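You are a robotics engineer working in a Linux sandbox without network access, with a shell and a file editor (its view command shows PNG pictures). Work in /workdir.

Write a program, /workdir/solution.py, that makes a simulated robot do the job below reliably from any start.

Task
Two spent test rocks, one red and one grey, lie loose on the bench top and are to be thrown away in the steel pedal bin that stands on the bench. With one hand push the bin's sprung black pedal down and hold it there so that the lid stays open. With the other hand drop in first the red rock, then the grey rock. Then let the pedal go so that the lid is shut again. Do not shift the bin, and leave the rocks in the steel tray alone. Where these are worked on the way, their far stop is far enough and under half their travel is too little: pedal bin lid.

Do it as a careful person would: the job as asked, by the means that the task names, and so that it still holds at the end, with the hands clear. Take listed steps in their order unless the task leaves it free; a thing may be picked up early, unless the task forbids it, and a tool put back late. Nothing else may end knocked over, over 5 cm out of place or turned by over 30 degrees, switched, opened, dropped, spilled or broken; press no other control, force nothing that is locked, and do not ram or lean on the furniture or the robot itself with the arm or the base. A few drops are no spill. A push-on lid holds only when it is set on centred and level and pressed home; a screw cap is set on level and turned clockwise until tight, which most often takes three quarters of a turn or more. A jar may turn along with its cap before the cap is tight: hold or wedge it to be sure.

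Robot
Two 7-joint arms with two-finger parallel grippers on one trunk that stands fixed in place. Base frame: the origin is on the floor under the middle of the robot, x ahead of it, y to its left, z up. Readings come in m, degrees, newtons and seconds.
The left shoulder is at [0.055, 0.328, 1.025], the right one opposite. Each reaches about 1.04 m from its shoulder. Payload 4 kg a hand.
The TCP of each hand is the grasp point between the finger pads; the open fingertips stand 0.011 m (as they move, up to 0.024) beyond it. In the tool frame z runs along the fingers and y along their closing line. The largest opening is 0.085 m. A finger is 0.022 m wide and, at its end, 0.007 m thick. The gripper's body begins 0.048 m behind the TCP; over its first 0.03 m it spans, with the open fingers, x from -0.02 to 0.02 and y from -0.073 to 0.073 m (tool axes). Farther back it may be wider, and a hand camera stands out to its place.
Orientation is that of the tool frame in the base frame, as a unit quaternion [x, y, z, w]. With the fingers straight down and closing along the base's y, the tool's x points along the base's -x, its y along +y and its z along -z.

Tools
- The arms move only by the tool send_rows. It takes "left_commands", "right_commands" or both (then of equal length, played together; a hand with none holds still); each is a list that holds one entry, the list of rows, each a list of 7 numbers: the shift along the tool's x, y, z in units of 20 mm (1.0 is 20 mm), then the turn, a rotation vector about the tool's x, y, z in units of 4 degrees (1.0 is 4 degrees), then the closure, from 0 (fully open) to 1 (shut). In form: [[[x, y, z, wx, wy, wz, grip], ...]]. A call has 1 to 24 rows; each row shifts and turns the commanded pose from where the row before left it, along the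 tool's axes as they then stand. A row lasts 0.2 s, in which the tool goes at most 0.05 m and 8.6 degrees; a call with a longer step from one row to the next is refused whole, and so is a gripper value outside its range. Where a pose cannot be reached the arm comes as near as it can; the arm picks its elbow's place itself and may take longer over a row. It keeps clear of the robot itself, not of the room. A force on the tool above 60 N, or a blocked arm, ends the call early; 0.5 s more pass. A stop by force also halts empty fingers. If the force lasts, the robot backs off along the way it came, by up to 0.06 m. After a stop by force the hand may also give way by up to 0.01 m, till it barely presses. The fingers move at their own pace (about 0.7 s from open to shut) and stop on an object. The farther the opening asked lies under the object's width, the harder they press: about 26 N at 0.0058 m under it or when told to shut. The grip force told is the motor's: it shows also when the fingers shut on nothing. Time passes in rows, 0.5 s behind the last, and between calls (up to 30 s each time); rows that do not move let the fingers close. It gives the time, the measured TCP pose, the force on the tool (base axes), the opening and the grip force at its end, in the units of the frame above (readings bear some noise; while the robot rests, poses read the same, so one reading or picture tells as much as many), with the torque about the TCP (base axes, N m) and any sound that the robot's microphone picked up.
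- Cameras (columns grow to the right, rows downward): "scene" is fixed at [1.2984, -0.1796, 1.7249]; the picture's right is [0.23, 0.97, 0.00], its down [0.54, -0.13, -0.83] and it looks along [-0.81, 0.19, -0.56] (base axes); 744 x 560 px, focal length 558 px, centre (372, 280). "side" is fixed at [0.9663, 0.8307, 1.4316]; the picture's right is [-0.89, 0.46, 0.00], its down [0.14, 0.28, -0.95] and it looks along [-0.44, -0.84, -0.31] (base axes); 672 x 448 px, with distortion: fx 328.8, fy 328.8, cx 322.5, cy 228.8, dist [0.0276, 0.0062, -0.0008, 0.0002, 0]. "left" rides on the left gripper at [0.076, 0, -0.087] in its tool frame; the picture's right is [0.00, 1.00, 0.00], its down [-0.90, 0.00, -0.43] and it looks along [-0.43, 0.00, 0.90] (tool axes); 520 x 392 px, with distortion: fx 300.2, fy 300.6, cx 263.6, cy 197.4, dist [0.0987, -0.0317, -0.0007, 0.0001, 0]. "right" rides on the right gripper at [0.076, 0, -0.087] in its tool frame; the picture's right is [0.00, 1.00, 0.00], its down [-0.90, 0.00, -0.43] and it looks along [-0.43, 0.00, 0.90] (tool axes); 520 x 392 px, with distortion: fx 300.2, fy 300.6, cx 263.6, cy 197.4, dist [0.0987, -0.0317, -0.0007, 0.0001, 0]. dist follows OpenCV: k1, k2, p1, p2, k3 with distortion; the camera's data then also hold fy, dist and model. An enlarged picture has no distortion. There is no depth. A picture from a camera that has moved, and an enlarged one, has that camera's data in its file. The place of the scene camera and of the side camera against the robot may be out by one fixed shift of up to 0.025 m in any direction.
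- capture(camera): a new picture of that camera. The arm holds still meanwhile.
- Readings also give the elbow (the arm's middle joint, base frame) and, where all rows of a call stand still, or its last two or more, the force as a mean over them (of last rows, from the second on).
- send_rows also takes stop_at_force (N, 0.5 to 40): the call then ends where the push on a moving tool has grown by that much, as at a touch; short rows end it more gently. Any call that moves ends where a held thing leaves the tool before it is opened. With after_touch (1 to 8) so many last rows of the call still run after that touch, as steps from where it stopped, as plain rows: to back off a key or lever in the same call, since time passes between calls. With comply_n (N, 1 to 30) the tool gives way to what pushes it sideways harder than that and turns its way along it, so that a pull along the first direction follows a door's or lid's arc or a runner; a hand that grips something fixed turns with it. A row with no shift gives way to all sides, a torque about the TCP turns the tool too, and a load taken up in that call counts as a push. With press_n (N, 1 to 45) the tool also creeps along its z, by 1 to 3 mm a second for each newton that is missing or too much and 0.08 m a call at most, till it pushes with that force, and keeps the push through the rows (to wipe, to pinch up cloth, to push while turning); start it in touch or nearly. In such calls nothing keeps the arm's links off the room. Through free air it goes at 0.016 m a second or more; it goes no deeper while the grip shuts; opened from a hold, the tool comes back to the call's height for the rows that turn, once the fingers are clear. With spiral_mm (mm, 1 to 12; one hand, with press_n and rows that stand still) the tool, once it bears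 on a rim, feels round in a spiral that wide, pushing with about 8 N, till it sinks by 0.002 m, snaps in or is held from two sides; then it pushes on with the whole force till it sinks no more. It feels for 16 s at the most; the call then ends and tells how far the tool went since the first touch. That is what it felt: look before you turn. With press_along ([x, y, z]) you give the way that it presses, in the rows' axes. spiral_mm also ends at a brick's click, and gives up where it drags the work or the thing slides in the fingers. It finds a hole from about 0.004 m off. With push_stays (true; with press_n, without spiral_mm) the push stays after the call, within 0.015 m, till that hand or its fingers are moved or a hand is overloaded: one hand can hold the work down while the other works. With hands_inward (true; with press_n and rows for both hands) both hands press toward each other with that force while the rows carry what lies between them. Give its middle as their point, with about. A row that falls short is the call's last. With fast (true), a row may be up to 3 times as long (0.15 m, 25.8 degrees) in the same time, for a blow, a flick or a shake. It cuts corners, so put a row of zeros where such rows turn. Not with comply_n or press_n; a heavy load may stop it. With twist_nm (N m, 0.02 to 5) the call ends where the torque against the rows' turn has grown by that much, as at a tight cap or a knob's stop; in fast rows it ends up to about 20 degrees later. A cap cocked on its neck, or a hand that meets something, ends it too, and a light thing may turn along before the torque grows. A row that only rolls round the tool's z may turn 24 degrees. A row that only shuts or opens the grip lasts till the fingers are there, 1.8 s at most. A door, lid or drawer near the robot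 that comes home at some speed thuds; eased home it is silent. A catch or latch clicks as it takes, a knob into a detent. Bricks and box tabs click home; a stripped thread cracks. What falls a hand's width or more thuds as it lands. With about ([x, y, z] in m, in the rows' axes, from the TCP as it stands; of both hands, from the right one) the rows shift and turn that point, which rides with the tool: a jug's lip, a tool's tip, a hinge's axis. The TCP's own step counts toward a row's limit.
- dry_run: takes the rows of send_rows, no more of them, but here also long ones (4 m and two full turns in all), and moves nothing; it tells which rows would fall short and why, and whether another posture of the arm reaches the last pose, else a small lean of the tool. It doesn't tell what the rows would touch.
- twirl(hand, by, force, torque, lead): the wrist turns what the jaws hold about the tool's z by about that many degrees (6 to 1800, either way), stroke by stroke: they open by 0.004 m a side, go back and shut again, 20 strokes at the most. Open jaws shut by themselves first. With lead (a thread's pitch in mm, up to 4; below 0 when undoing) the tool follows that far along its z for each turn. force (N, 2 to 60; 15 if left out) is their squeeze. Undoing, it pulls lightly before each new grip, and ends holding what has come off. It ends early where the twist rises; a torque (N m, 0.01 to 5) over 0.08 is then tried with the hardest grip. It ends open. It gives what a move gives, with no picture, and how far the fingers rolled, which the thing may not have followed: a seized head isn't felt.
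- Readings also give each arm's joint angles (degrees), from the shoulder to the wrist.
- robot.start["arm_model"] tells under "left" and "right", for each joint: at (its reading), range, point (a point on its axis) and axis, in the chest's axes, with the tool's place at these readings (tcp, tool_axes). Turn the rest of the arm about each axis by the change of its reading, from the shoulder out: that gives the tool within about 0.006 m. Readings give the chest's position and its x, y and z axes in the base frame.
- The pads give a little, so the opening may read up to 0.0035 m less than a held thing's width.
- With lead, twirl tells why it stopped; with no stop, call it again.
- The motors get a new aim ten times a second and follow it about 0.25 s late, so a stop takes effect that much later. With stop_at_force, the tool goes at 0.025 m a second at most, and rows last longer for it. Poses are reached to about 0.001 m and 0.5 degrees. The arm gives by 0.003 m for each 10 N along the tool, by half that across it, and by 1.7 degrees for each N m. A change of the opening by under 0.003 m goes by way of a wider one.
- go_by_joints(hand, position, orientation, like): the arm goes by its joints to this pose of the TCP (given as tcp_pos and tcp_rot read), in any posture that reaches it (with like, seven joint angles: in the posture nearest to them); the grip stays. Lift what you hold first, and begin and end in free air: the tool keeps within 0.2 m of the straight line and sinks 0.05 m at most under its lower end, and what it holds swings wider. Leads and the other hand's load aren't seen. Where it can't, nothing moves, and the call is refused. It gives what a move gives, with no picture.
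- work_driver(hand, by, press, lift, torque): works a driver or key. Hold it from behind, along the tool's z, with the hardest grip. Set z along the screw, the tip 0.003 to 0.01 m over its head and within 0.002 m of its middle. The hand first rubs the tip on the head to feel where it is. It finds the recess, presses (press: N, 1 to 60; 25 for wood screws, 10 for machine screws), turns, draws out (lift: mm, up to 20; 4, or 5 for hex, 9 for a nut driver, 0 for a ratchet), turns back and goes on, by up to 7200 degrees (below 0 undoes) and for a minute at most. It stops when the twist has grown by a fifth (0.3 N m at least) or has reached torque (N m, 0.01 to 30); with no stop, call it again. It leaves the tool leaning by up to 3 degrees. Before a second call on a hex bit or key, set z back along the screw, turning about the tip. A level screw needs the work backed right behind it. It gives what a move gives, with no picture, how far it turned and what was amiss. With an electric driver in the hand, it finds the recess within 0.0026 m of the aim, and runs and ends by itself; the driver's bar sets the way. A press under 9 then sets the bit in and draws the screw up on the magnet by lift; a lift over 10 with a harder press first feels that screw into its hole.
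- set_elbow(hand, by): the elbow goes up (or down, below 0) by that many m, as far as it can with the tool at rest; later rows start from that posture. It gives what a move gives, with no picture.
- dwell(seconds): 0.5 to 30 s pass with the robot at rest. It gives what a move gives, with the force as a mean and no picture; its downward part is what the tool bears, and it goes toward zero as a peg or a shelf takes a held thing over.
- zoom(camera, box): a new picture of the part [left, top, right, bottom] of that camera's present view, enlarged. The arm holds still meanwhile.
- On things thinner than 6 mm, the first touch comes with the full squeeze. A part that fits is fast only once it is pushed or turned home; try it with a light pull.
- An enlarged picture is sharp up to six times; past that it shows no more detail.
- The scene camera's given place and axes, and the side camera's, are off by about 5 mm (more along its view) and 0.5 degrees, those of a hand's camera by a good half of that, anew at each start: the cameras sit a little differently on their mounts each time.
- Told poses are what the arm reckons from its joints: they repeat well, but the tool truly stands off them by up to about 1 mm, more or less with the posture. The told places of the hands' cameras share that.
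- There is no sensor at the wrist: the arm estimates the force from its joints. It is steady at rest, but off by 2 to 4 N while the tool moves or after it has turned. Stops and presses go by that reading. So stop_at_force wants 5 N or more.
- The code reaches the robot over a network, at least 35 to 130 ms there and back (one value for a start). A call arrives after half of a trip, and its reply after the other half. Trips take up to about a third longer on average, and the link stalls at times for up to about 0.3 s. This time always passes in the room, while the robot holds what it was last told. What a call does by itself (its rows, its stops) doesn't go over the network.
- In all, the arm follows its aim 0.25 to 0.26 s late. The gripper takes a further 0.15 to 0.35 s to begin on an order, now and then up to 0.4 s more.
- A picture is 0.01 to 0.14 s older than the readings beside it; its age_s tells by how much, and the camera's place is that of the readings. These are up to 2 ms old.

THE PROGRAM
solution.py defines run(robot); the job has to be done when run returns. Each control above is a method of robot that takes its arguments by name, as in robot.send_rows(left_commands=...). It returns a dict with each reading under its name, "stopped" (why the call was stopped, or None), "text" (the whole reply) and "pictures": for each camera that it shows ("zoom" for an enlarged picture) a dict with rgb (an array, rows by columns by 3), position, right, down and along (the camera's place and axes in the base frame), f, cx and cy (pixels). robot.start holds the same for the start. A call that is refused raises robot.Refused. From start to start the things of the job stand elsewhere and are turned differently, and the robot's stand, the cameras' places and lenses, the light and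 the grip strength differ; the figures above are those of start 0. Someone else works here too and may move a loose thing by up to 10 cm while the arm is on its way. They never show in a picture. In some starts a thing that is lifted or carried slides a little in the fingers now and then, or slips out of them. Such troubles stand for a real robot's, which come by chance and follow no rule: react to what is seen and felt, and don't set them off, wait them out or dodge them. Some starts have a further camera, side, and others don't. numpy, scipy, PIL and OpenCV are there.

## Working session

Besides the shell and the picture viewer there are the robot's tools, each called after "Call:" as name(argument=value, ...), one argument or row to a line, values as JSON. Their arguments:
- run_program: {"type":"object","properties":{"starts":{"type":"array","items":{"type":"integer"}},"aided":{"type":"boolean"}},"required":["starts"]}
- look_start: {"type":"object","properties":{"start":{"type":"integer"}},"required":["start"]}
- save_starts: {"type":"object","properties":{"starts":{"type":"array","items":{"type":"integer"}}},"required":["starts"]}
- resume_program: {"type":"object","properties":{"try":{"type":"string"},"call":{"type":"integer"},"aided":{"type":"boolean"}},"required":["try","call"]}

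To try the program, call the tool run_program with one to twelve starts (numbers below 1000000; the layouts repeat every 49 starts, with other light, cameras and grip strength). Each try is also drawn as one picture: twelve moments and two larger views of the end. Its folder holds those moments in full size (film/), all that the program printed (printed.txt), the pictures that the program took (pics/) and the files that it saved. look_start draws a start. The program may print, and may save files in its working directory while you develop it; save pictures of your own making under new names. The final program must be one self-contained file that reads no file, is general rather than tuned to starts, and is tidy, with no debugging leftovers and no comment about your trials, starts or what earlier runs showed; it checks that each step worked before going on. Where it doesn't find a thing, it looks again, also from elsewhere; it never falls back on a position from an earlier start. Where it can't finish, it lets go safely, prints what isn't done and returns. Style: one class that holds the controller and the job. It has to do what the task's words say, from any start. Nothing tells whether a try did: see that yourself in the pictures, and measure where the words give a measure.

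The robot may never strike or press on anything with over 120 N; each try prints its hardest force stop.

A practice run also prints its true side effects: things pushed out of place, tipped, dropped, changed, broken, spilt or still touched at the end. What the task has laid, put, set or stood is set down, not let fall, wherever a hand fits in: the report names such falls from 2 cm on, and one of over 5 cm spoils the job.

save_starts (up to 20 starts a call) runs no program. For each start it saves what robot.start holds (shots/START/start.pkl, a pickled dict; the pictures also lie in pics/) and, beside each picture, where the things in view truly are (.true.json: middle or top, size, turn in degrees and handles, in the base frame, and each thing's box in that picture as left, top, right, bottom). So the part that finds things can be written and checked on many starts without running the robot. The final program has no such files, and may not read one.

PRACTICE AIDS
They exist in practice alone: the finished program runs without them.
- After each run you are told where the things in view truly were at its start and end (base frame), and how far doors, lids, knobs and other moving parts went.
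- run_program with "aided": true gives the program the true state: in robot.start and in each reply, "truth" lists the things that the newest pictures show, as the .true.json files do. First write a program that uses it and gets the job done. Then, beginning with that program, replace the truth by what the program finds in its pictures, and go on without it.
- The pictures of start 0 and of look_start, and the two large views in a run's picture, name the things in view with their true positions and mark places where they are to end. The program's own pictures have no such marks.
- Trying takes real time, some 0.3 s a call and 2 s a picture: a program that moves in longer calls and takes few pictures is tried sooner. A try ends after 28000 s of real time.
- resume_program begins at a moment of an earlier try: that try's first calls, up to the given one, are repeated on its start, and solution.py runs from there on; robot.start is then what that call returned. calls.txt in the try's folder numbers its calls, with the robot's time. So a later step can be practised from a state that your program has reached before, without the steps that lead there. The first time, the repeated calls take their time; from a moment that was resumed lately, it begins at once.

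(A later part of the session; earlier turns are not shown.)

```bash
cd /workdir && ls && wc -l src/*.py && cat src/00_head.py src/10_pictures.py
```

```text
dev
log.txt
pics
runs
shots
solution.py
src
src_v1
start0
  164 src/00_head.py
  172 src/10_pictures.py
  134 src/20_arm.py
  124 src/30_plan.py
  112 src/35_route.py
   87 src/40_move.py
  256 src/50_see.py
  255 src/90_job.py
 1304 total
"""Throw the red and then the grey test rock into the pedal bin.

The hand cameras find the bin, its pedal, the rocks and whatever else stands on the bench.
A sphere model of the arms then decides which hand treads the pedal and how both get about.
Lengths are in metres and angles in radians, in the base frame unless said otherwise.
"""
import cv2
import numpy as np
from scipy import ndimage
from scipy.spatial.transform import Rotation

HANDS = ("right", "left")
OTHER = {"right": "left", "left": "right"}
ROCKS = ("red", "grey")
UP = np.array([0.0, 0.0, 1.0])

# The bench, and the grid on which the things that stand on it are mapped.
BENCH_Z = 0.775
CLUTTER_HEIGHT = 0.17
CELL = 0.01
MAP_ORIGIN = np.array([0.0, -1.05, BENCH_Z])
MAP_SHAPE = (130, 200, 30)

# The bin in its own frame: x from its axis toward the pedal, z as in the base frame.
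BIN_RADIUS = 0.125
WALL_RADIUS = 0.122
MOUTH_RADIUS = 0.108
FOOT_Z = 0.8
RIM_Z = 1.12
HINGE = np.array([-0.125, 0.0, 1.124])
PEDAL_MIDDLE = 0.156
PEDAL_END = 0.176
PEDAL_HALF_WIDTH = 0.045
PEDAL_Z = 0.819
PEDAL_TRAVEL = 0.0295
PEDAL_FORCE = 14.0
LID_SHUT, LID_OPEN, LID_SWING = (0.0, 0.0), (1.15, 1.21), (0.0, 1.25)

ROCK_Z = 0.790
ROCK_RADIUS = 0.028
WIDTH_TURNS = np.linspace(0, np.pi, 36, endpoint=False)

WIDE_OPEN = 0.085
ROCK_OPENING = 0.072
DROP_OPENING = 0.06
PAD_BALLS = 12
SHOULDER_BALLS = 5

# Room round the arm's model, which is a little fatter than the arm.
GOOD_GAP = 0.015
FAIR_GAP = 0.005
LEAST_GAP = -0.005

TOUCH_FORCE = 9.0
BLACK = np.log(40 + 12)

# First looks round the bin: the hand, then the aim's offset from the bin and the slant of the
# line of sight, both as (away from the robot, to its left).
SIGHTS = {"right": (((0.05, -0.2), (0.2, 0.3)), ((-0.2, 0.0), (0.3, 0.3))),
          "left": (((0.08, 0.22), (0.2, -0.3)), ((-0.1, 0.33), (0.0, -0.6)), ((-0.1, 0.36), (0.3, 0.3)))}

# The robot's camera post and head, as balls (x, y, z, radius).
POST = np.array([(-0.045, 0.0, z, 0.04) for z in np.arange(0.76, 1.5, 0.05)]
                + [(-0.02, y, 1.55, 0.085) for y in (-0.05, 0.05)])


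class Stuck(Exception):
    """The job cannot go on; the message says why."""


def unit(v):
    return v / np.maximum(np.linalg.norm(v, axis=-1, keepdims=True), 1e-9)


def heading(angle):
    """Level unit vectors at these angles from the x axis."""
    return np.stack([np.cos(angle), np.sin(angle), np.zeros_like(angle)], -1)


def aim_down(azimuth, tilt, roll):
    """Frames whose z leans from straight down toward azimuth; at no roll their y is level."""
    turns = np.stack([azimuth, np.pi - tilt, roll], -1)
    return Rotation.from_euler("ZYZ", turns).as_matrix()


def into_bin_frame(points, pose):
    offset = points - [pose[0], pose[1], 0.0]
    return offset @ Rotation.from_euler("z", pose[2]).as_matrix()


def from_bin_frame(points, pose):
    return points @ Rotation.from_euler("z", pose[2]).as_matrix().T + [pose[0], pose[1], 0.0]


def width_across(rock, angle):
    """The rock's width along a level line at this angle from the x axis."""
    return np.interp(angle, WIDTH_TURNS, rock["widths"], period=np.pi)


def box_distance(coordinates, low, high):
    """Signed distance from a box, for points given as one array for each coordinate."""
    beyond = np.stack([np.maximum(a - c, c - b) for c, a, b in zip(coordinates, low, high)])
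    return np.sqrt((np.maximum(beyond, 0) ** 2).sum(0)) + np.minimum(beyond.max(0), 0)


def pedal_distance(points, pose):
    """Distance from the pedal's outline as seen from above."""
    x, y, _ = np.moveaxis(into_bin_frame(points, pose), -1, 0)
    return box_distance((x, y), (0.0, -PEDAL_HALF_WIDTH), (PEDAL_END, PEDAL_HALF_WIDTH))


def bin_distance(points, pose, lid, with_pedal):
    """Distance from the bin, with its lid anywhere in the given range of angles."""
    x, y, z = np.moveaxis(into_bin_frame(points, pose), -1, 0)
    inner = -1.0 if lid == LID_SHUT else MOUTH_RADIUS
    parts = [box_distance((np.hypot(x, y), z), (inner, low), (outer, high)) for outer, low, high
             in ((BIN_RADIUS, 0.0, FOOT_Z), (WALL_RADIUS, 0.0, RIM_Z), (BIN_RADIUS, 1.106, RIM_Z))]
    parts.append(box_distance((x, y, z), (-0.14, -0.035, 1.08), (-0.115, 0.035, 1.135)))
    if with_pedal:
        parts.append(box_distance((x, y, z), (0.12, -0.046, 0.0), (0.177, 0.046, PEDAL_Z)))
    x, z = x - HINGE[0], z - HINGE[2]
    angle = np.clip(np.arctan2(z, x), *lid)
    x, z = (x * np.cos(angle) + z * np.sin(angle) + HINGE[0],
            z * np.cos(angle) - x * np.sin(angle) + HINGE[2])
    radius = np.hypot(x, y)
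    parts += [box_distance((radius, z), (-1.0, RIM_Z), (BIN_RADIUS, 1.14)),
              box_distance((radius, z), (-1.0, RIM_Z), (0.095, 1.16)),
              box_distance((x, y, z), (0.11, -0.037, 1.122), (0.149, 0.037, 1.13))]
    return np.min(parts, 0)


def ball_gap(centres, radii, balls):
    """Least gap between each set of balls in centres and the fixed balls."""
    flat = centres.reshape(-1, 3).astype(np.float32)
    fixed = balls.astype(np.float32)
    squares = (flat ** 2).sum(1)[:, None] + (fixed[:, :3] ** 2).sum(1) - 2 * flat @ fixed[:, :3].T
    nearest = (np.sqrt(np.abs(squares)) - fixed[:, 3]).min(1)
    return (nearest.reshape(centres.shape[:2]) - radii).min(1)


def fingertip_reach(opening):
    """How far the fingertips stand beyond the TCP."""
    return np.sqrt(0.056 ** 2 - (opening / 2 - 0.006) ** 2) - 0.0315


def hand_balls(opening):
    """Balls that cover the hand, in the tool frame; the finger pads come first."""
    tip, half, share = fingertip_reach(opening), opening / 2, opening / WIDE_OPEN
    balls = [(x, side * (half + 0.005), tip - back, 0.0085)
             for side in (-1, 1) for x in (-0.005, 0.005) for back in (0.006, 0.018, 0.030)]
    knuckle = np.array([0.024, -0.027]) + share * np.array([0.040, -0.013])
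    crank = np.array([0.052, -0.066]) + share * np.array([0.008, -0.022])
    for side in (-1, 1):
        balls += [(0.0, side * y, z, 0.016) for y, z in np.linspace(knuckle, crank, 3)]
        balls += [(0.0, side * (half + 0.006), tip - 0.047, 0.019),
                  (0.0, side * (half / 2 + 0.01), tip / 2 - 0.06, 0.021),
                  (0.0, side * 0.021, -0.088, 0.028),
                  (-0.044, side * 0.008, -0.095, 0.018),
                  (-0.044, side * 0.008, -0.113, 0.018)]
    balls += [(0.0, 0.0, z, 0.04) for z in (-0.12, -0.147, -0.176, -0.205, -0.235)]
    balls += [(0.056, y, -0.154, 0.025) for y in (-0.028, 0.0, 0.028)]
    balls += [(0.0, 0.0, -0.268, 0.047), (0.082, 0.0, -0.101, 0.023), (0.055, 0.0, -0.116, 0.012)]
    return np.array(balls)


def project(view, points):
    """Pixel coordinates of points, and whether the camera sees them past the robot."""
    offset = points - view["position"]
    ahead = offset @ view["along"]
    x, y = (offset @ view[axis] / np.maximum(ahead, 1e-3) for axis in ("right", "down"))
    k1, k2, p1, p2, k3 = view["dist"]
    square = np.minimum(x * x + y * y, 2.0)
    stretch = 1 + square * (k1 + square * (k2 + square * k3))
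    column = view["cx"] + view["f"] * (x * stretch + 2 * p1 * x * y + p2 * (square + 2 * x * x))
    row = view["cy"] + view["fy"] * (y * stretch + 2 * p2 * x * y + p1 * (square + 2 * y * y))
    height, width = view["rgb"].shape[:2]
    pixels = np.stack([column, row], -1)
    seen = (ahead > 0.02) & (column > 2) & (column < width - 3) & (row > 2) & (row < height - 3)
    return pixels, seen & (np.linalg.norm(offset, axis=-1) < sample(view["robot"], pixels))


def sample(image, pixels):
    """The image's values at an array of pixel coordinates."""
    flat = pixels.reshape(-1, 2).astype(np.float32)
    padded = np.pad(flat, ((0, -len(flat) % 256), (0, 0))).reshape(-1, 256, 2)
    values = cv2.remap(image, padded, None, cv2.INTER_LINEAR, borderMode=cv2.BORDER_REPLICATE)
    values = values.reshape((-1,) + image.shape[2:])[:len(flat)]
    return values.reshape(pixels.shape[:-1] + image.shape[2:])


def pixel_rays(view, pixels):
    """Unit directions of the rays through these pixels."""
    matrix = np.array([[view["f"], 0, view["cx"]], [0, view["fy"], view["cy"]], [0, 0, 1]])
    plane = cv2.undistortPoints(pixels.reshape(-1, 1, 2).astype(float), matrix, view["dist"])
    plane = plane.reshape(pixels.shape)
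    return unit(plane[..., :1] * view["right"] + plane[..., 1:] * view["down"] + view["along"])


def make_view(picture, robot_balls):
    """A picture with its brightness, its tint and, for each pixel, the distance to the robot."""
    view = {"fy": picture["f"], "dist": np.zeros(5), **picture}
    for key in ("position", "right", "down", "along", "dist"):
        view[key] = np.array(view[key], float)
    smooth = cv2.GaussianBlur(picture["rgb"].astype(np.float32), (0, 0), 0.7)
    view["light"] = np.log(smooth.max(2) + 12)
    red, green, blue = np.moveaxis(np.log(smooth + 4), -1, 0)
    paling = (460 - smooth.max(2, keepdims=True)) / 330  # the cameras wash out bright colours
    view["tint"] = np.dstack([red - green, green - blue]) / paling

    height, width = view["light"].shape
    grid = np.stack(np.meshgrid(np.arange(1.5, width, 4), np.arange(1.5, height, 4)), -1)
    offsets = robot_balls[:, :3] - view["position"]
    squares = (offsets ** 2).sum(1) - robot_balls[:, 3] ** 2
    along = pixel_rays(view, grid) @ offsets.T
    hit = (along > 0) & (along ** 2 > squares) & (squares > 0)
    distance = cv2.erode(np.where(hit, along, 9.0).min(-1).astype(np.float32), np.ones((3, 3)))
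    view["robot"] = cv2.resize(distance, (width, height), interpolation=cv2.INTER_NEAREST)
    return view


def landing(eye, points, height):
    """Where the lines of sight from the eye through the points come down to this height."""
    return eye + (points - eye) * (height - eye[2]) / np.minimum(points[..., 2:] - eye[2], -1e-3)


def behind_bin(eye, points, centre, radius=BIN_RADIUS, top=1.145):
    """Whether the bin stands between the eye and each of the points."""
    ray = points - eye
    offset = eye[..., :2] - centre[..., :2]
    length = np.maximum((ray[..., :2] ** 2).sum(-1), 1e-9)
    nearest = -(ray[..., :2] * offset).sum(-1) / length
    square = nearest ** 2 - ((offset ** 2).sum(-1) - radius ** 2) / length
    half = np.sqrt(np.maximum(square, 0))
    leaves = np.minimum(nearest + half, 1)
    return (square > 0) & (nearest - half < 1) & (leaves > 0) & (eye[..., 2] + leaves * ray[..., 2] < top)


def black_band_score(view, centres, band):
    """How well a black band round a bin at each of the centres shows in the view.

    band holds (radius, height) on the band itself, then on its brighter sides.
    """
    toward = view["position"][:2] - centres
    middle = np.arctan2(toward[..., 1], toward[..., 0])
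    half = np.arccos(np.minimum(BIN_RADIUS / np.linalg.norm(toward, axis=-1), 1))
    foot = np.concatenate([centres, np.zeros_like(middle)[..., None]], -1)
    shares = np.linspace(-0.92, 0.92, 15)
    total = 0
    for share in shares:
        outward = heading(middle + share * half)
        spots = [project(view, foot + radius * outward + height * UP) for radius, height in band]
        dark, *sides = (sample(view["light"], pixels) for pixels, _ in spots)
        seen = np.all([seen for _, seen in spots], 0)
        total = total + seen * (np.clip(np.min(sides, 0) - dark, 0, 0.45) - 0.05) / 0.4
    return total / len(shares)


def pedal_score(view, poses, margin):
    """How well the colourless pedal of a bin at each pose shows against the red-brown bench.

    Gives the mean match along its three free edges, and the share of them that is in sight.
    """
    edge = [(PEDAL_END, y, 1, 0) for y in np.linspace(-0.034, 0.034, 8)]
    edge += [(x, side * PEDAL_HALF_WIDTH, 0, side) for side in (-1, 1) for x in np.linspace(0.136, 0.168, 5)]
    x, y, out, aside = np.array(edge).T[..., None]
    ahead, left = heading(poses[:, None, 2]), heading(poses[:, None, 2] + np.pi / 2)
    points = poses[:, None] * [1, 1, 0] + x * ahead + y * left
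    normals = out * ahead + aside * left
    points[..., 2] = PEDAL_Z - 0.01 * (((view["position"] - points) * normals).sum(-1) > 0)
    (inner, seen), (outer, also_seen) = (project(view, points + side * margin * normals) for side in (-1, 1))
    seen &= also_seen & ~behind_bin(view["position"], points, poses[:, None], top=RIM_Z)
    redder, brighter = (sample(image, outer) - sample(image, inner)
                        for image in (view["tint"][..., 0], view["light"]))
    contrast = redder + np.minimum(0.25 * np.abs(brighter), 0.13)
    return (seen * (np.clip(contrast, 0, 0.22) - 0.06) / 0.16).mean(1), seen.mean(1)


def bin_score(view, poses, margin):
    """How well the edges of the foot, the rim and the pedal fit a bin at each pose."""
    edges = (((BIN_RADIUS, BENCH_Z + margin), (BIN_RADIUS + margin, BENCH_Z)),
             ((BIN_RADIUS, 0.8 - margin), (0.122, 0.8 + 1.5 * margin)),
             ((BIN_RADIUS, 1.108 + margin), (0.122, 1.108 - 1.5 * margin)))
    return (sum(black_band_score(view, poses[:, :2], edge) for edge in edges)
            + 3 * pedal_score(view, poses, margin)[0])


def bench_tint(views, centre):
    """The tint of the bench top round the bin, as one camera's views show it."""
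    ring = np.vstack([radius * heading(np.linspace(0, 2 * np.pi, 150)) for radius in (0.16, 0.2, 0.24, 0.28)])
    points = ring + [centre[0], centre[1], BENCH_Z]
    tints = []
    for view in views:
        pixels, seen = project(view, points)
        tints.append(sample(view["tint"], pixels)[seen & ~behind_bin(view["position"], points, centre, 0.135)])
    tints = np.vstack(tints)
    return np.median(tints[tints[:, 0] > np.percentile(tints[:, 0], 30)], 0)


def label_pixels(view, tint):
    """Mark in the view what looks like the smooth bench top or its yellow tape, and what is grey."""
    view["off_tint"] = view["tint"] - tint
    redder, yellower = np.moveaxis(cv2.GaussianBlur(view["off_tint"], (0, 0), 1.0), -1, 0)
    grain = cv2.GaussianBlur(np.abs(view["light"] - cv2.medianBlur(view["light"], 5)), (0, 0), 3)
    rough = (grain > 0.024) & (cv2.blur(view["light"], (5, 5)) > 4.0)
    rough = cv2.morphologyEx(rough.astype(np.uint8), cv2.MORPH_OPEN, np.ones((17, 17))) > 0
    top = (redder > -0.1) & (redder < 0.085) & (yellower > -0.16) & (yellower < 0.2)
    tape = (yellower > 0.15) & (redder < -0.02) & (redder > -0.22)
    view["bench"] = cv2.medianBlur(((top | tape) & ~rough).astype(np.float32), 5)
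    view["grey"] = (redder < -0.12).astype(np.float32)


def level_grid(low, high, step, height):
    axes = [np.arange(a, b - step / 2, step) for a, b in zip(low, high)]
    return np.stack(np.meshgrid(*axes, [height], indexing="ij"), -1)[:, :, 0]


def ring_mean(image, inner, outer):
    """The image's mean over a ring about each pixel; the radii are in pixels."""
    reach = int(outer)
    radius = np.hypot(*np.mgrid[-reach:reach + 1, -reach:reach + 1])
    kernel = ((radius >= inner) & (radius <= outer)).astype(np.float32)
    return cv2.filter2D(image.astype(np.float32), -1, kernel / kernel.sum(), borderType=cv2.BORDER_CONSTANT)


def rock_likeness(view, pixels, valid, step):
    """How much each point of a level grid differs from the bench around it as each rock does."""
    colour = np.dstack([sample(view["off_tint"], pixels), sample(view["light"], pixels)])
    bench = sample(view["bench"], pixels)
    plain = (bench * valid * (colour[..., 1] < 0.15)).astype(np.float32)[..., None]
    around, weight = (cv2.GaussianBlur(image, (0, 0), 0.028 / step) for image in (colour * plain, plain))
    redder, yellower, brighter = np.moveaxis(colour - around / (weight[..., None] + 1e-3), -1, 0)
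    glow = redder + 0.15 * np.clip(brighter, 0, 0.25)
    heart = ndimage.distance_transform_edt(bench < 0.5) > 0.031 / step
    small = ndimage.distance_transform_edt(~heart) > 0.031 / step if heart.any() else True
    return {"red": valid * np.clip((glow - 0.04) / 0.06, 0, 1) * np.clip((0.3 - yellower) / 0.08, 0, 1),
            "grey": valid * small * np.clip((-redder - 0.06) / 0.08, 0, 1) * np.clip((0.12 - yellower) / 0.08, 0, 1)}
```

```bash
cd /workdir && cat src/20_arm.py src/30_plan.py
```

```text
class RockDisposal:
    """The controller of both arms, and the job that it does."""

    def __init__(self, robot):
        self.robot = robot
        self.state = robot.start
        self.random = np.random.default_rng(1)
        self.chain = {hand: self.read_chain(hand) for hand in HANDS}
        self.opening = {hand: WIDE_OPEN for hand in HANDS}
        self.views = []
        self.bin = None
        self.rocks = {}
        self.clutter = None
        self.inland = None
        self.floor = None
        self.tint = {}
        self.lookout = {}
        self.to_do = ROCKS
        self.treader, self.picker = HANDS
        self.pickup = None
        self.heard_fall = False
        self.carrier = None
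        self.treading = None
        self.last_place = {}

    # ---------------------------------------------------------------- the arms' model

    def read_chain(self, hand):
        start = self.robot.start
        model = start["arm_model"][hand]
        axes, origin = np.array(start["chest axes"]), np.array(start["chest position"])
        spins = unit(np.array(model["axis"]) @ axes)
        return {"at": np.radians(model["at"]), "range": np.radians(model["range"]),
                "point": np.array(model["point"]) @ axes + origin, "axis": spins,
                "cross": [np.cross(np.eye(3), spin) for spin in spins],
                "tcp": np.array(model["tcp"]) @ axes + origin,
                "tool": Rotation.from_matrix((np.array(model["tool_axes"]) @ axes).T).as_matrix()}

    def joints(self, hand):
        return np.radians(self.state[hand + "_joint angles"])

    def pose(self, hand):
        return (np.array(self.state[hand + "_tcp_pos"]),
                Rotation.from_quat(self.state[hand + "_tcp_rot"]).as_matrix())

    def forward(self, hand, postures):
        """The tool's place and frame, and each joint's point and axis, for many postures."""
        chain = self.chain[hand]
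        turn, shift = np.tile(np.eye(3), (len(postures), 1, 1)), np.zeros((len(postures), 3))
        points, axes = [], []
        for angle, point, axis, cross in zip((postures - chain["at"]).T[..., None, None],
                                             chain["point"], chain["axis"], chain["cross"]):
            points.append(turn @ point + shift)
            axes.append(turn @ axis)
            turn = turn @ (np.eye(3) + np.sin(angle) * cross + (1 - np.cos(angle)) * (cross @ cross))
            shift = points[-1] - turn @ point
        return turn @ chain["tcp"] + shift, turn @ chain["tool"], np.stack(points, 1), np.stack(axes, 1)

    def inverse(self, hand, places, frames, postures, steps):
        """Postures near the given ones that reach the poses, and by how much each misses."""
        low, high = self.chain[hand]["range"].T
        for _ in range(steps):
            place, frame, points, axes = self.forward(hand, postures)
            rest = frames @ frame.transpose(0, 2, 1)
            sine = (rest[:, [2, 0, 1], [1, 2, 0]] - rest[:, [1, 2, 0], [2, 0, 1]]) / 2
            angle = np.arctan2(np.linalg.norm(sine, axis=1), (np.einsum("nii->n", rest) - 1) / 2)
            error = np.hstack([places - place, 0.3 * angle[:, None] * unit(sine)])
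            jacobian = np.concatenate([np.cross(axes, place[:, None] - points), 0.3 * axes], 2)
            normal = jacobian.transpose(0, 2, 1) @ jacobian + 3e-4 * np.eye(6)
            step = (jacobian @ np.linalg.solve(normal, error[..., None]))[..., 0]
            step /= np.maximum(1, np.abs(step).max(1, keepdims=True) / 0.6)
            postures = np.clip(postures + step, low + 0.03, high - 0.03)
        return postures, np.linalg.norm(error, axis=1)

    def arm_balls(self, hand, postures, opening):
        """Centres and radii of the balls that cover the arm: the hand first, the shoulder last."""
        place, frame, points, axes = self.forward(hand, postures)
        tool = hand_balls(opening)
        base, shoulder, elbow, wrist = (points[:, joint] for joint in (0, 1, 3, 5))
        links = [(wrist + side * 0.022 * axes[:, 5], 0.045) for side in (-1, 1)]
        links += [(wrist + share * (elbow - wrist), radius) for share, radius
                  in ((0.16, 0.047), (0.32, 0.046), (0.48, 0.05), (0.64, 0.056), (0.82, 0.062))]
        links += [(elbow + side * 0.028 * axes[:, 3], 0.064) for side in (-1, 1)]
        links += [(elbow + share * (shoulder - elbow), 0.06) for share in (0.17, 0.33, 0.5, 0.67, 0.83)]
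        links += [(shoulder + side * 0.032 * axes[:, 1], 0.056) for side in (-1, 1)]
        links += [(base + height * UP, 0.052) for height in (0.04, -0.02, -0.08)]
        centres = np.concatenate([tool[:, :3] @ frame.transpose(0, 2, 1) + place[:, None],
                                  np.stack([centre for centre, _ in links], 1)], 1)
        return centres, np.r_[tool[:, 3], [radius for _, radius in links]]

    def standing_arm(self, hand, postures=None, opening=None):
        """The arm as fixed balls: where it is now, or in all of the given postures."""
        postures = self.joints(hand)[None] if postures is None else np.atleast_2d(postures)
        opening = self.state[hand + "_gripper_width"] if opening is None else opening
        centres, radii = self.arm_balls(hand, postures, np.clip(opening, 0, WIDE_OPEN))
        return np.c_[centres.reshape(-1, 3), np.tile(radii, len(postures))]

    def world(self, hand, **changes):
        """What this hand has to keep clear of, as things stand now but for the changes."""
        world = {"arm": self.standing_arm(OTHER[hand]),
                 "lid": LID_OPEN if self.treading else LID_SHUT,
                 "rocks": list(self.rocks.values()), "opening": self.opening[hand],
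                 "loaded": self.carrier == hand, "touching": None}
        return {**world, **changes}

    def gap(self, hand, postures, world):
        """The least room between the arm and anything else, for many postures."""
        centres, radii = self.arm_balls(hand, postures, world["opening"])
        trunk, trunk_radii = centres[:, -8:], radii[-8:]
        centres, radii = centres[:, :-SHOULDER_BALLS], radii[:-SHOULDER_BALLS]
        own = np.linalg.norm(centres[:, :-14:3, None] - trunk[:, None], axis=-1) - trunk_radii
        gaps = [(own.min(2) - radii[:-14:3]).min(1) - 0.025,
                ball_gap(centres, radii, np.vstack([POST, world["arm"]])) - 0.02]
        height = centres[..., 2] - radii - BENCH_Z
        gaps.append(2 * height[:, PAD_BALLS:].min(1) - 0.012 if world["touching"] else height.min(1))
        if world["loaded"]:
            centres = np.concatenate([centres, centres[:, :PAD_BALLS].mean(1, keepdims=True)], 1)
            radii = np.r_[radii, ROCK_RADIUS + 0.003]
        apart = bin_distance(centres, self.bin, world["lid"], world["touching"] != "pedal") - radii
        gaps += [apart.min(1) + 0.3 * np.minimum(apart + 0.005, 0).sum(1),
                 (self.clutter_distance(centres) - radii).min(1)]
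        if world["rocks"]:
            rocks = np.array([(*rock["place"], ROCK_RADIUS) for rock in world["rocks"]])
            gaps.append(ball_gap(centres, radii, rocks))
        return np.min(gaps, 0)

    def clutter_distance(self, points):
        if self.clutter is None:
            return points[..., 2] - BENCH_Z - CLUTTER_HEIGHT
        cells = np.moveaxis((points - MAP_ORIGIN) / CELL, -1, 0)
        above = np.maximum(cells[2] - MAP_SHAPE[2] + 1, 0) * CELL
        return ndimage.map_coordinates(self.clutter, cells, order=1, mode="nearest") + above

    # ---------------------------------------------------------------- choosing poses

    def search(self, hand, world, bounds, describe, effort=1):
        """Evolve a straight stroke of the tool that the arm can make with room to spare.

        describe maps rows of parameters within the bounds to the stroke's points, the tool's
        frame and a cost. The stroke's first point is the one to be reached through free air.
        """
        low, high = np.array(bounds, float).T
        limits = self.chain[hand]["range"]
        near = self.joints(hand)
        count, kept, brood = 900 * effort, 24 * effort, 8
        genes = self.random.uniform(low, high, (count, len(low)))
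        seeds = near + self.random.normal(size=(count, 7)) * self.random.uniform(0, 1.8, (count, 1))
        seeds = np.clip(seeds, *limits.T)
        best = None
        for spread in np.geomspace(0.2, 0.012, 11):
            points, frames, cost = describe(genes)
            posture, miss = self.inverse(hand, points[0], frames, seeds, 22 if best is None else 9)
            stroke = [posture]
            for point in points[1:]:
                posture, missed = self.inverse(hand, point, frames, posture, 5)
                stroke.append(posture)
                miss = np.maximum(miss, missed)
            stroke = np.stack(stroke, 1)
            gap = np.full(len(genes), -0.2)
            close = np.flatnonzero(miss < 0.06)
            if len(close):
                gaps = self.gap(hand, stroke[close].reshape(-1, 7), world).reshape(len(close), -1)
                gap[close] = np.minimum(gaps.min(1), 0.75 * gaps[:, 0] + 1.6 * LEAST_GAP)
            slack = np.minimum(stroke - limits[:, 0], limits[:, 1] - stroke).min(1)
            cost = (cost + 0.04 * np.exp(-np.maximum(gap, 0) / 0.018) + 2 * np.maximum(-gap, 0)
                    + 4 * miss + 0.05 * (miss > 0.001)
                    + 0.25 * (np.maximum(0.25 - slack, 0) ** 2).sum(1)
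                    + 0.03 * np.maximum(0.5 - stroke[:, :, 3].min(1), 0)
                    + 0.01 * np.maximum(np.abs(stroke[:, -1] - stroke[:, 0]).max(1) - 0.4, 0)
                    + 0.0015 * np.linalg.norm(stroke[:, 0] - near, axis=1))
            tried = (cost, genes, stroke, np.where(miss > 0.001, -1.0, gap))
            best = tried if best is None else [np.concatenate(pair) for pair in zip(best, tried)]
            order = np.argsort(best[0])[:kept]
            best = [column[order] for column in best]
            size = spread * self.random.uniform(0.2, 1.5, (kept * brood, 1))
            genes = np.repeat(best[1], brood, 0)
            genes = np.clip(genes + size * (high - low) * self.random.normal(size=genes.shape) / 2, low, high)
            seeds = np.repeat(best[2][:, 0], brood, 0)
            seeds = np.clip(seeds + 3 * size * self.random.normal(size=seeds.shape), *limits.T)
        points, _, _ = describe(best[1][:1])
        return {"cost": best[0][0], "genes": best[1][0], "postures": best[2][0], "gap": best[3][0],
                "points": [point[0] for point in points], "opening": world["opening"], "bin": self.bin}

    def plan_tread(self, hand, opening, effort=1, **changes):
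        """A stroke that brings the lowest fingertip over the pedal and takes it down."""
        tips = np.array([(x, side * (opening / 2 + 0.007), fingertip_reach(opening))
                         for x in (-0.011, 0.011) for side in (-1, 1)])

        def describe(genes):
            out, across, azimuth, tilt, roll = genes.T
            frames = aim_down(azimuth + self.bin[2] + np.pi, tilt, roll)
            corners = tips @ frames.transpose(0, 2, 1)
            lowest = corners[..., 2].min(1)
            weights = np.exp((lowest[:, None] - corners[..., 2]) / 0.002)
            contact = (corners * weights[..., None]).sum(1) / weights.sum(1, keepdims=True)
            contact[:, 2] = lowest
            spot = from_bin_frame(np.c_[out, across, np.full(len(out), PEDAL_Z)], self.bin)
            touch = spot - contact
            over = touch + 0.025 * UP
            cost = (0.006 * ((out - PEDAL_MIDDLE) / 0.011) ** 2 + 0.005 * (across / 0.034) ** 2
                    + 0.012 * np.maximum(tilt - 0.7, 0)
                    + (opening > 0) * (0.01 + 0.2 * np.maximum(0.3 - np.abs(frames[:, 2, 1]), 0)))
            return [over + 0.02 * UP - 0.07 * frames[..., 2], over, touch - PEDAL_TRAVEL * UP], frames, cost

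        world = self.world(hand, lid=LID_SWING, opening=opening, touching="pedal", **changes)
        bounds = [(0.148, 0.169), (-0.037, 0.037), (-2.5, 2.5), (0.1, 1.4), (-4.0, 4.0)]
        return self.search(hand, world, bounds, describe, effort)

    def plan_pick(self, hand, rock, effort=1, **changes):
        """A stroke that takes the open fingers down round the rock, across a narrow part of it."""
        def describe(genes):
            closing, lean, roll = genes.T
            frames = aim_down(closing - np.pi / 2, lean, 0 * lean) @ Rotation.from_rotvec(
                roll[:, None] * [1.0, 0.0, 0.0]).as_matrix()
            along = frames[..., 2]
            overhang = 0.011 * np.abs(frames[:, 2, 0]) + 0.027 * np.abs(frames[:, 2, 1])
            beyond = np.minimum((ROCK_Z - BENCH_Z - 0.001 - overhang) / -along[:, 2], 0.012)
            grasp = rock["place"] + (beyond[:, None] - fingertip_reach(0.04)) * along
            cost = (1.5 * (width_across(rock, closing) - rock["widths"].min())
                    + 0.02 * lean ** 2 + 0.008 * np.maximum(lean, 0) + 0.5 * roll ** 2)
            return [grasp - 0.11 * along, grasp - 0.05 * along, grasp], frames, cost

        world = self.world(hand, opening=ROCK_OPENING, loaded=False, touching="rock", **changes)
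        world["rocks"] = [other for other in world["rocks"] if other is not rock]
        return self.search(hand, world, [(-4.0, 4.0), (-0.95, 0.95), (-0.12, 0.12)], describe, effort)

    def plan_drop(self, hand, effort=1, **changes):
        """A stroke that takes the held rock into the open bin's mouth."""
        def describe(genes):
            x, y, depth, azimuth, tilt, roll, steep, swerve = genes.T
            frames = aim_down(azimuth, tilt, roll)
            inside = np.c_[self.bin[0] + x, self.bin[1] + y, RIM_Z - depth] - 0.012 * frames[..., 2]
            back = unit(steep[:, None] * UP + swerve[:, None] * heading(azimuth + np.pi / 2) - frames[..., 2])
            cost = (0.15 * (0.05 - depth) + 0.004 * tilt + 0.2 * np.maximum(np.abs(frames[:, 2, 1]) - 0.4, 0)
                    + np.interp(np.hypot(x, y), (0.045, 0.078, 0.12), (0.0, 0.008, 0.12)))
            length = np.clip((depth + 0.06) / np.maximum(back[:, 2], 0.01), 0.06, 0.12)[:, None]
            return [inside + share * length * back for share in (1, 0.75, 0.5, 0.25, 0)], frames, cost

        world = self.world(hand, lid=LID_OPEN, opening=DROP_OPENING, loaded=True, **changes)
        bounds = [(-0.08, 0.08), (-0.08, 0.08), (-0.07, 0.05), (-3.2, 3.2), (0.0, 1.9), (-4.0, 4.0),
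                  (0.0, 1.0), (-0.7, 0.7)]
        return self.search(hand, world, bounds, describe, effort)

    def plan_aside(self, hand, **changes):
        """A roomy pose near the present one; a held rock stays low over the bench."""
        here = self.pose(hand)[0]

        def describe(genes):
            places, (azimuth, tilt, roll) = here + genes[:, :3], genes[:, 3:].T
            cost = 0.015 * np.linalg.norm(genes[:, :3], axis=1) + 0.004 * tilt
            if self.carrier == hand:
                cost += 0.3 * np.maximum(0.12 - self.edge_distance(places), 0) + 0.03 * places[:, 2]
            return [places], aim_down(azimuth, tilt, roll), cost

        bounds = [(-0.3, 0.3), (-0.4, 0.4), (-0.2, 0.3), (-3.2, 3.2), (0.0, 1.0), (-4.0, 4.0)]
        return self.search(hand, self.world(hand, **changes), bounds, describe)
```

```bash
cd /workdir && cat src/35_route.py src/40_move.py
```

```text
    def plan_look(self, hand, target, direction, distance):
        """A pose from which the hand's camera sees the target, along direction if it can."""
        place, frame = (self.robot.start[hand + key] for key in ("_tcp_pos", "_tcp_rot"))
        frame, camera = Rotation.from_quat(frame).as_matrix(), self.robot.start["pictures"][hand]
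        mount = (np.array(camera["position"]) - place) @ frame
        tool_in_camera = np.array([camera[axis] for axis in ("right", "down", "along")]) @ frame

        def describe(genes):
            azimuth, tilt, roll, reach, pitch, yaw = genes.T
            sight = aim_down(azimuth, tilt, roll)
            swing = Rotation.from_rotvec(np.c_[pitch, yaw, 0 * yaw]).as_matrix()
            frames = sight @ swing @ tool_in_camera
            eyes = target - reach[:, None] * sight[..., 2]
            cost = (0.12 * (1 - sight[..., 2] @ unit(direction)) + 0.6 * (reach - distance) ** 2
                    + 0.05 * (pitch ** 2 + yaw ** 2)
                    + sum(0.03 * behind_bin(eyes, target, self.bin, radius) for radius in (0.125, 0.14)))
            return [eyes - frames @ mount], frames, cost

        bounds = [(-3.2, 3.2), (0, 1.1), (-4, 4), (0.7 * distance, 1.4 * distance), (-0.3, 0.1), (-0.2, 0.2)]
        return self.search(hand, self.world(hand), bounds, describe)

    # ---------------------------------------------------------------- finding ways

    @staticmethod
    def between(start, end):
        """Postures on the straight way between two, so close that no ball jumps 15 mm."""
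        length = np.abs(end - start) @ [1.0, 1.0, 0.6, 0.6, 0.35, 0.35, 0.1]
        return np.linspace(start, end, int(length / 0.015) + 2)

    def route(self, hand, start, goal, world):
        """Postures that lead from start to goal with as much room as can be had, or None.

        Where it can, a held rock stays over the bench and goes no higher than it has to.
        """
        ends = np.array([start, goal])
        end_gaps = self.gap(hand, ends, world) - 0.003
        end_places = self.forward(hand, ends)[0]
        margin, ceiling = min(0.06, *(self.edge_distance(end_places) - 0.005)), end_places[:, 2].max() + 0.05
        for wish, over_bench, tries in ((0.05, True, 150), (0.03, True, 300), (0.015, True, 400),
                                        (0.015, False, 600), (0.004, False, 900)):
            def free(postures):
                away = np.linalg.norm(postures[:, None] - ends, axis=2)
                good = self.gap(hand, postures, world) >= np.minimum(wish, (end_gaps + wish * away).min(1))
                if over_bench and world["loaded"]:
                    places = self.forward(hand, postures)[0]
                    good &= (self.edge_distance(places) >= margin) & (places[:, 2] < ceiling)
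                return good

            path = self.connect(hand, start, goal, free, tries)
            if path is not None:
                return self.shorten(path, free)
        return None

    def connect(self, hand, start, goal, free, tries):
        """Grow a tree of free postures from each end until the two meet."""
        if free(self.between(start, goal)).all():
            return [start, goal]
        low, high = self.chain[hand]["range"].T

        def grow(tree, aim):
            nodes, parents = tree
            parent = np.linalg.norm(np.array(nodes) - aim, axis=1).argmin()
            way = self.between(nodes[parent], aim)
            for first in range(1, len(way), 40):
                good = free(way[first:first + 40])
                count = len(good) if good.all() else good.argmin()
                if count:
                    nodes.append(way[first + count - 1])
                    parents.append(parent)
                    parent = len(nodes) - 1
                if not good.all():
                    return parent, False
            return parent, True

        def branch(tree, node):
            return [] if node is None else branch(tree, tree[1][node]) + [tree[0][node]]

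        trees = [([start], [None]), ([goal], [None])]
        for turn in range(tries):
            side = turn % 2
            nodes = trees[side][0]
            around = nodes[self.random.integers(len(nodes))] if turn % 4 < 2 else self.random.uniform() * (
                goal - start) + start
            aim = around + self.random.normal(size=7) * self.random.uniform(0.05, 0.5 + turn / tries)
            tips = [0, 0]
            tips[side], _ = grow(trees[side], np.clip(aim, low + 0.1, high - 0.1))
            tips[1 - side], met = grow(trees[1 - side], nodes[tips[side]])
            if met:
                return branch(trees[0], tips[0]) + branch(trees[1], tips[1])[-2::-1]
        return None

    def shorten(self, path, free):
        """Cut the corners of a path, and leave out the postures that it can do without."""
        for _ in range(60 if len(path) > 2 else 0):
            first, last = np.sort(self.random.choice(len(path) - 1, 2, replace=False))
            cut = [path[i] + self.random.uniform() * (path[i + 1] - path[i]) for i in (first, last)]
            if free(self.between(*cut)).all():
                path = path[:first + 1] + cut + path[last + 1:]
        kept, here = [path[0]], 0
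        while here < len(path) - 1:
            here = next(there for there in range(len(path) - 1, here, -1)
                        if there == here + 1 or free(self.between(path[here], path[there])).all())
            kept.append(path[here])
        return kept

    def edge_distance(self, points):
        """How far inside the bench top's outline the points lie."""
        if self.inland is None:
            return np.zeros(points.shape[:-1])
        cells = np.moveaxis((points - MAP_ORIGIN)[..., :2] / CELL, -1, 0)
        return ndimage.map_coordinates(self.inland, cells, order=1, mode="nearest")

    # ---------------------------------------------------------------- moving

    def command(self, control, **arguments):
        """Call one of the robot's controls, keep its readings and notice a rock that has gone."""
        reply = getattr(self.robot, control)(**arguments)
        self.state = {**self.state, **reply}
        if self.carrier and reply["stopped"]:
            self.state = {**self.state, **self.robot.dwell(seconds=1.0)}
        if self.carrier and self.state[self.carrier + "_gripper_width"] < 0.02:
            self.opening[self.carrier], self.carrier = 0.0, None
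        elif self.carrier:
            self.heard_fall = False
        if not self.carrier and "thud" in reply["text"] + self.state["text"]:
            self.heard_fall = True
        return reply

    def closure(self, hand):
        return 1.0 if self.carrier == hand else float(np.clip(1 - self.opening[hand] / WIDE_OPEN, 0, 1))

    def shift(self, hand, step, speed, **options):
        """Move the tool in a straight line by step. True if nothing stopped it."""
        count = max(1, int(np.ceil(np.linalg.norm(step) / (0.2 * speed))))
        row = (step @ self.pose(hand)[1] / count / 0.02).tolist() + [0.0, 0.0, 0.0]
        while count > 0:
            rows = [row + [self.closure(hand)]] * min(count, 24)
            if self.command("send_rows", **{hand + "_commands": [rows]}, **options)["stopped"]:
                return False
            count -= 24
        return True

    def slide(self, hand, place, speed, **options):
        """Move the tool in a straight line to place. True if it got there."""
        return (self.shift(hand, place - self.pose(hand)[0], speed, **options)
                and np.linalg.norm(place - self.pose(hand)[0]) < 0.006)

    def set_opening(self, hand, opening):
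        """Open or shut the fingers, and wait for them."""
        self.opening[hand] = opening
        self.command("send_rows", **{hand + "_commands": [[[0.0] * 6 + [self.closure(hand)]] * 4]})
        return self.state[hand + "_gripper_width"]

    def legs(self, hand, start, end, world):
        """Split a straight way in joint space into legs that the robot follows as they are."""
        roomy = self.gap(hand, self.between(start, end), world).min() > 0.04
        for count in range(int(np.abs(end - start).max() / (1.0 if roomy else 0.45)) + 1, 20):
            postures = np.linspace(start, end, 2 * count + 1)
            places = self.forward(hand, postures)[0]
            bow = places[1::2] - (places[:-1:2] + places[2::2]) / 2
            if np.linalg.norm(bow, axis=1).max() < 0.06 and bow[:, 2].min() > -0.02:
                break
        return postures[2::2]

    def travel(self, hand, goal):
        """Take the arm through free air to the posture goal. False if it didn't get there."""
        carrier = self.carrier
        for _ in range(5):
            world = self.world(hand)
            path = self.route(hand, self.joints(hand), goal, world)
            if path is None:
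                continue
            postures = [posture for start, end in zip(path, path[1:])
                        for posture in self.legs(hand, start, end, world)]
            if all(self.go_to(hand, posture) and self.carrier == carrier for posture in postures):
                return True
            if self.carrier != carrier:
                return False
        return False

    def go_to(self, hand, posture):
        """One leg by the joints. The arm has its own liking for the elbow, which is made up for."""
        places, frames, _, _ = self.forward(hand, posture[None])
        like = posture
        for _ in range(3):
            try:
                reply = self.command("go_by_joints", hand=hand, position=places[0].tolist(),
                                     orientation=Rotation.from_matrix(frames[0]).as_quat().tolist(),
                                     like=np.degrees(like).tolist())
            except self.robot.Refused:
                return False
            miss = self.joints(hand) - posture
            if reply["stopped"] or np.abs(miss).max() > 0.35:
                return False
            if np.abs(miss).max() < 0.04:
                break
            like = like - miss
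        return True
```

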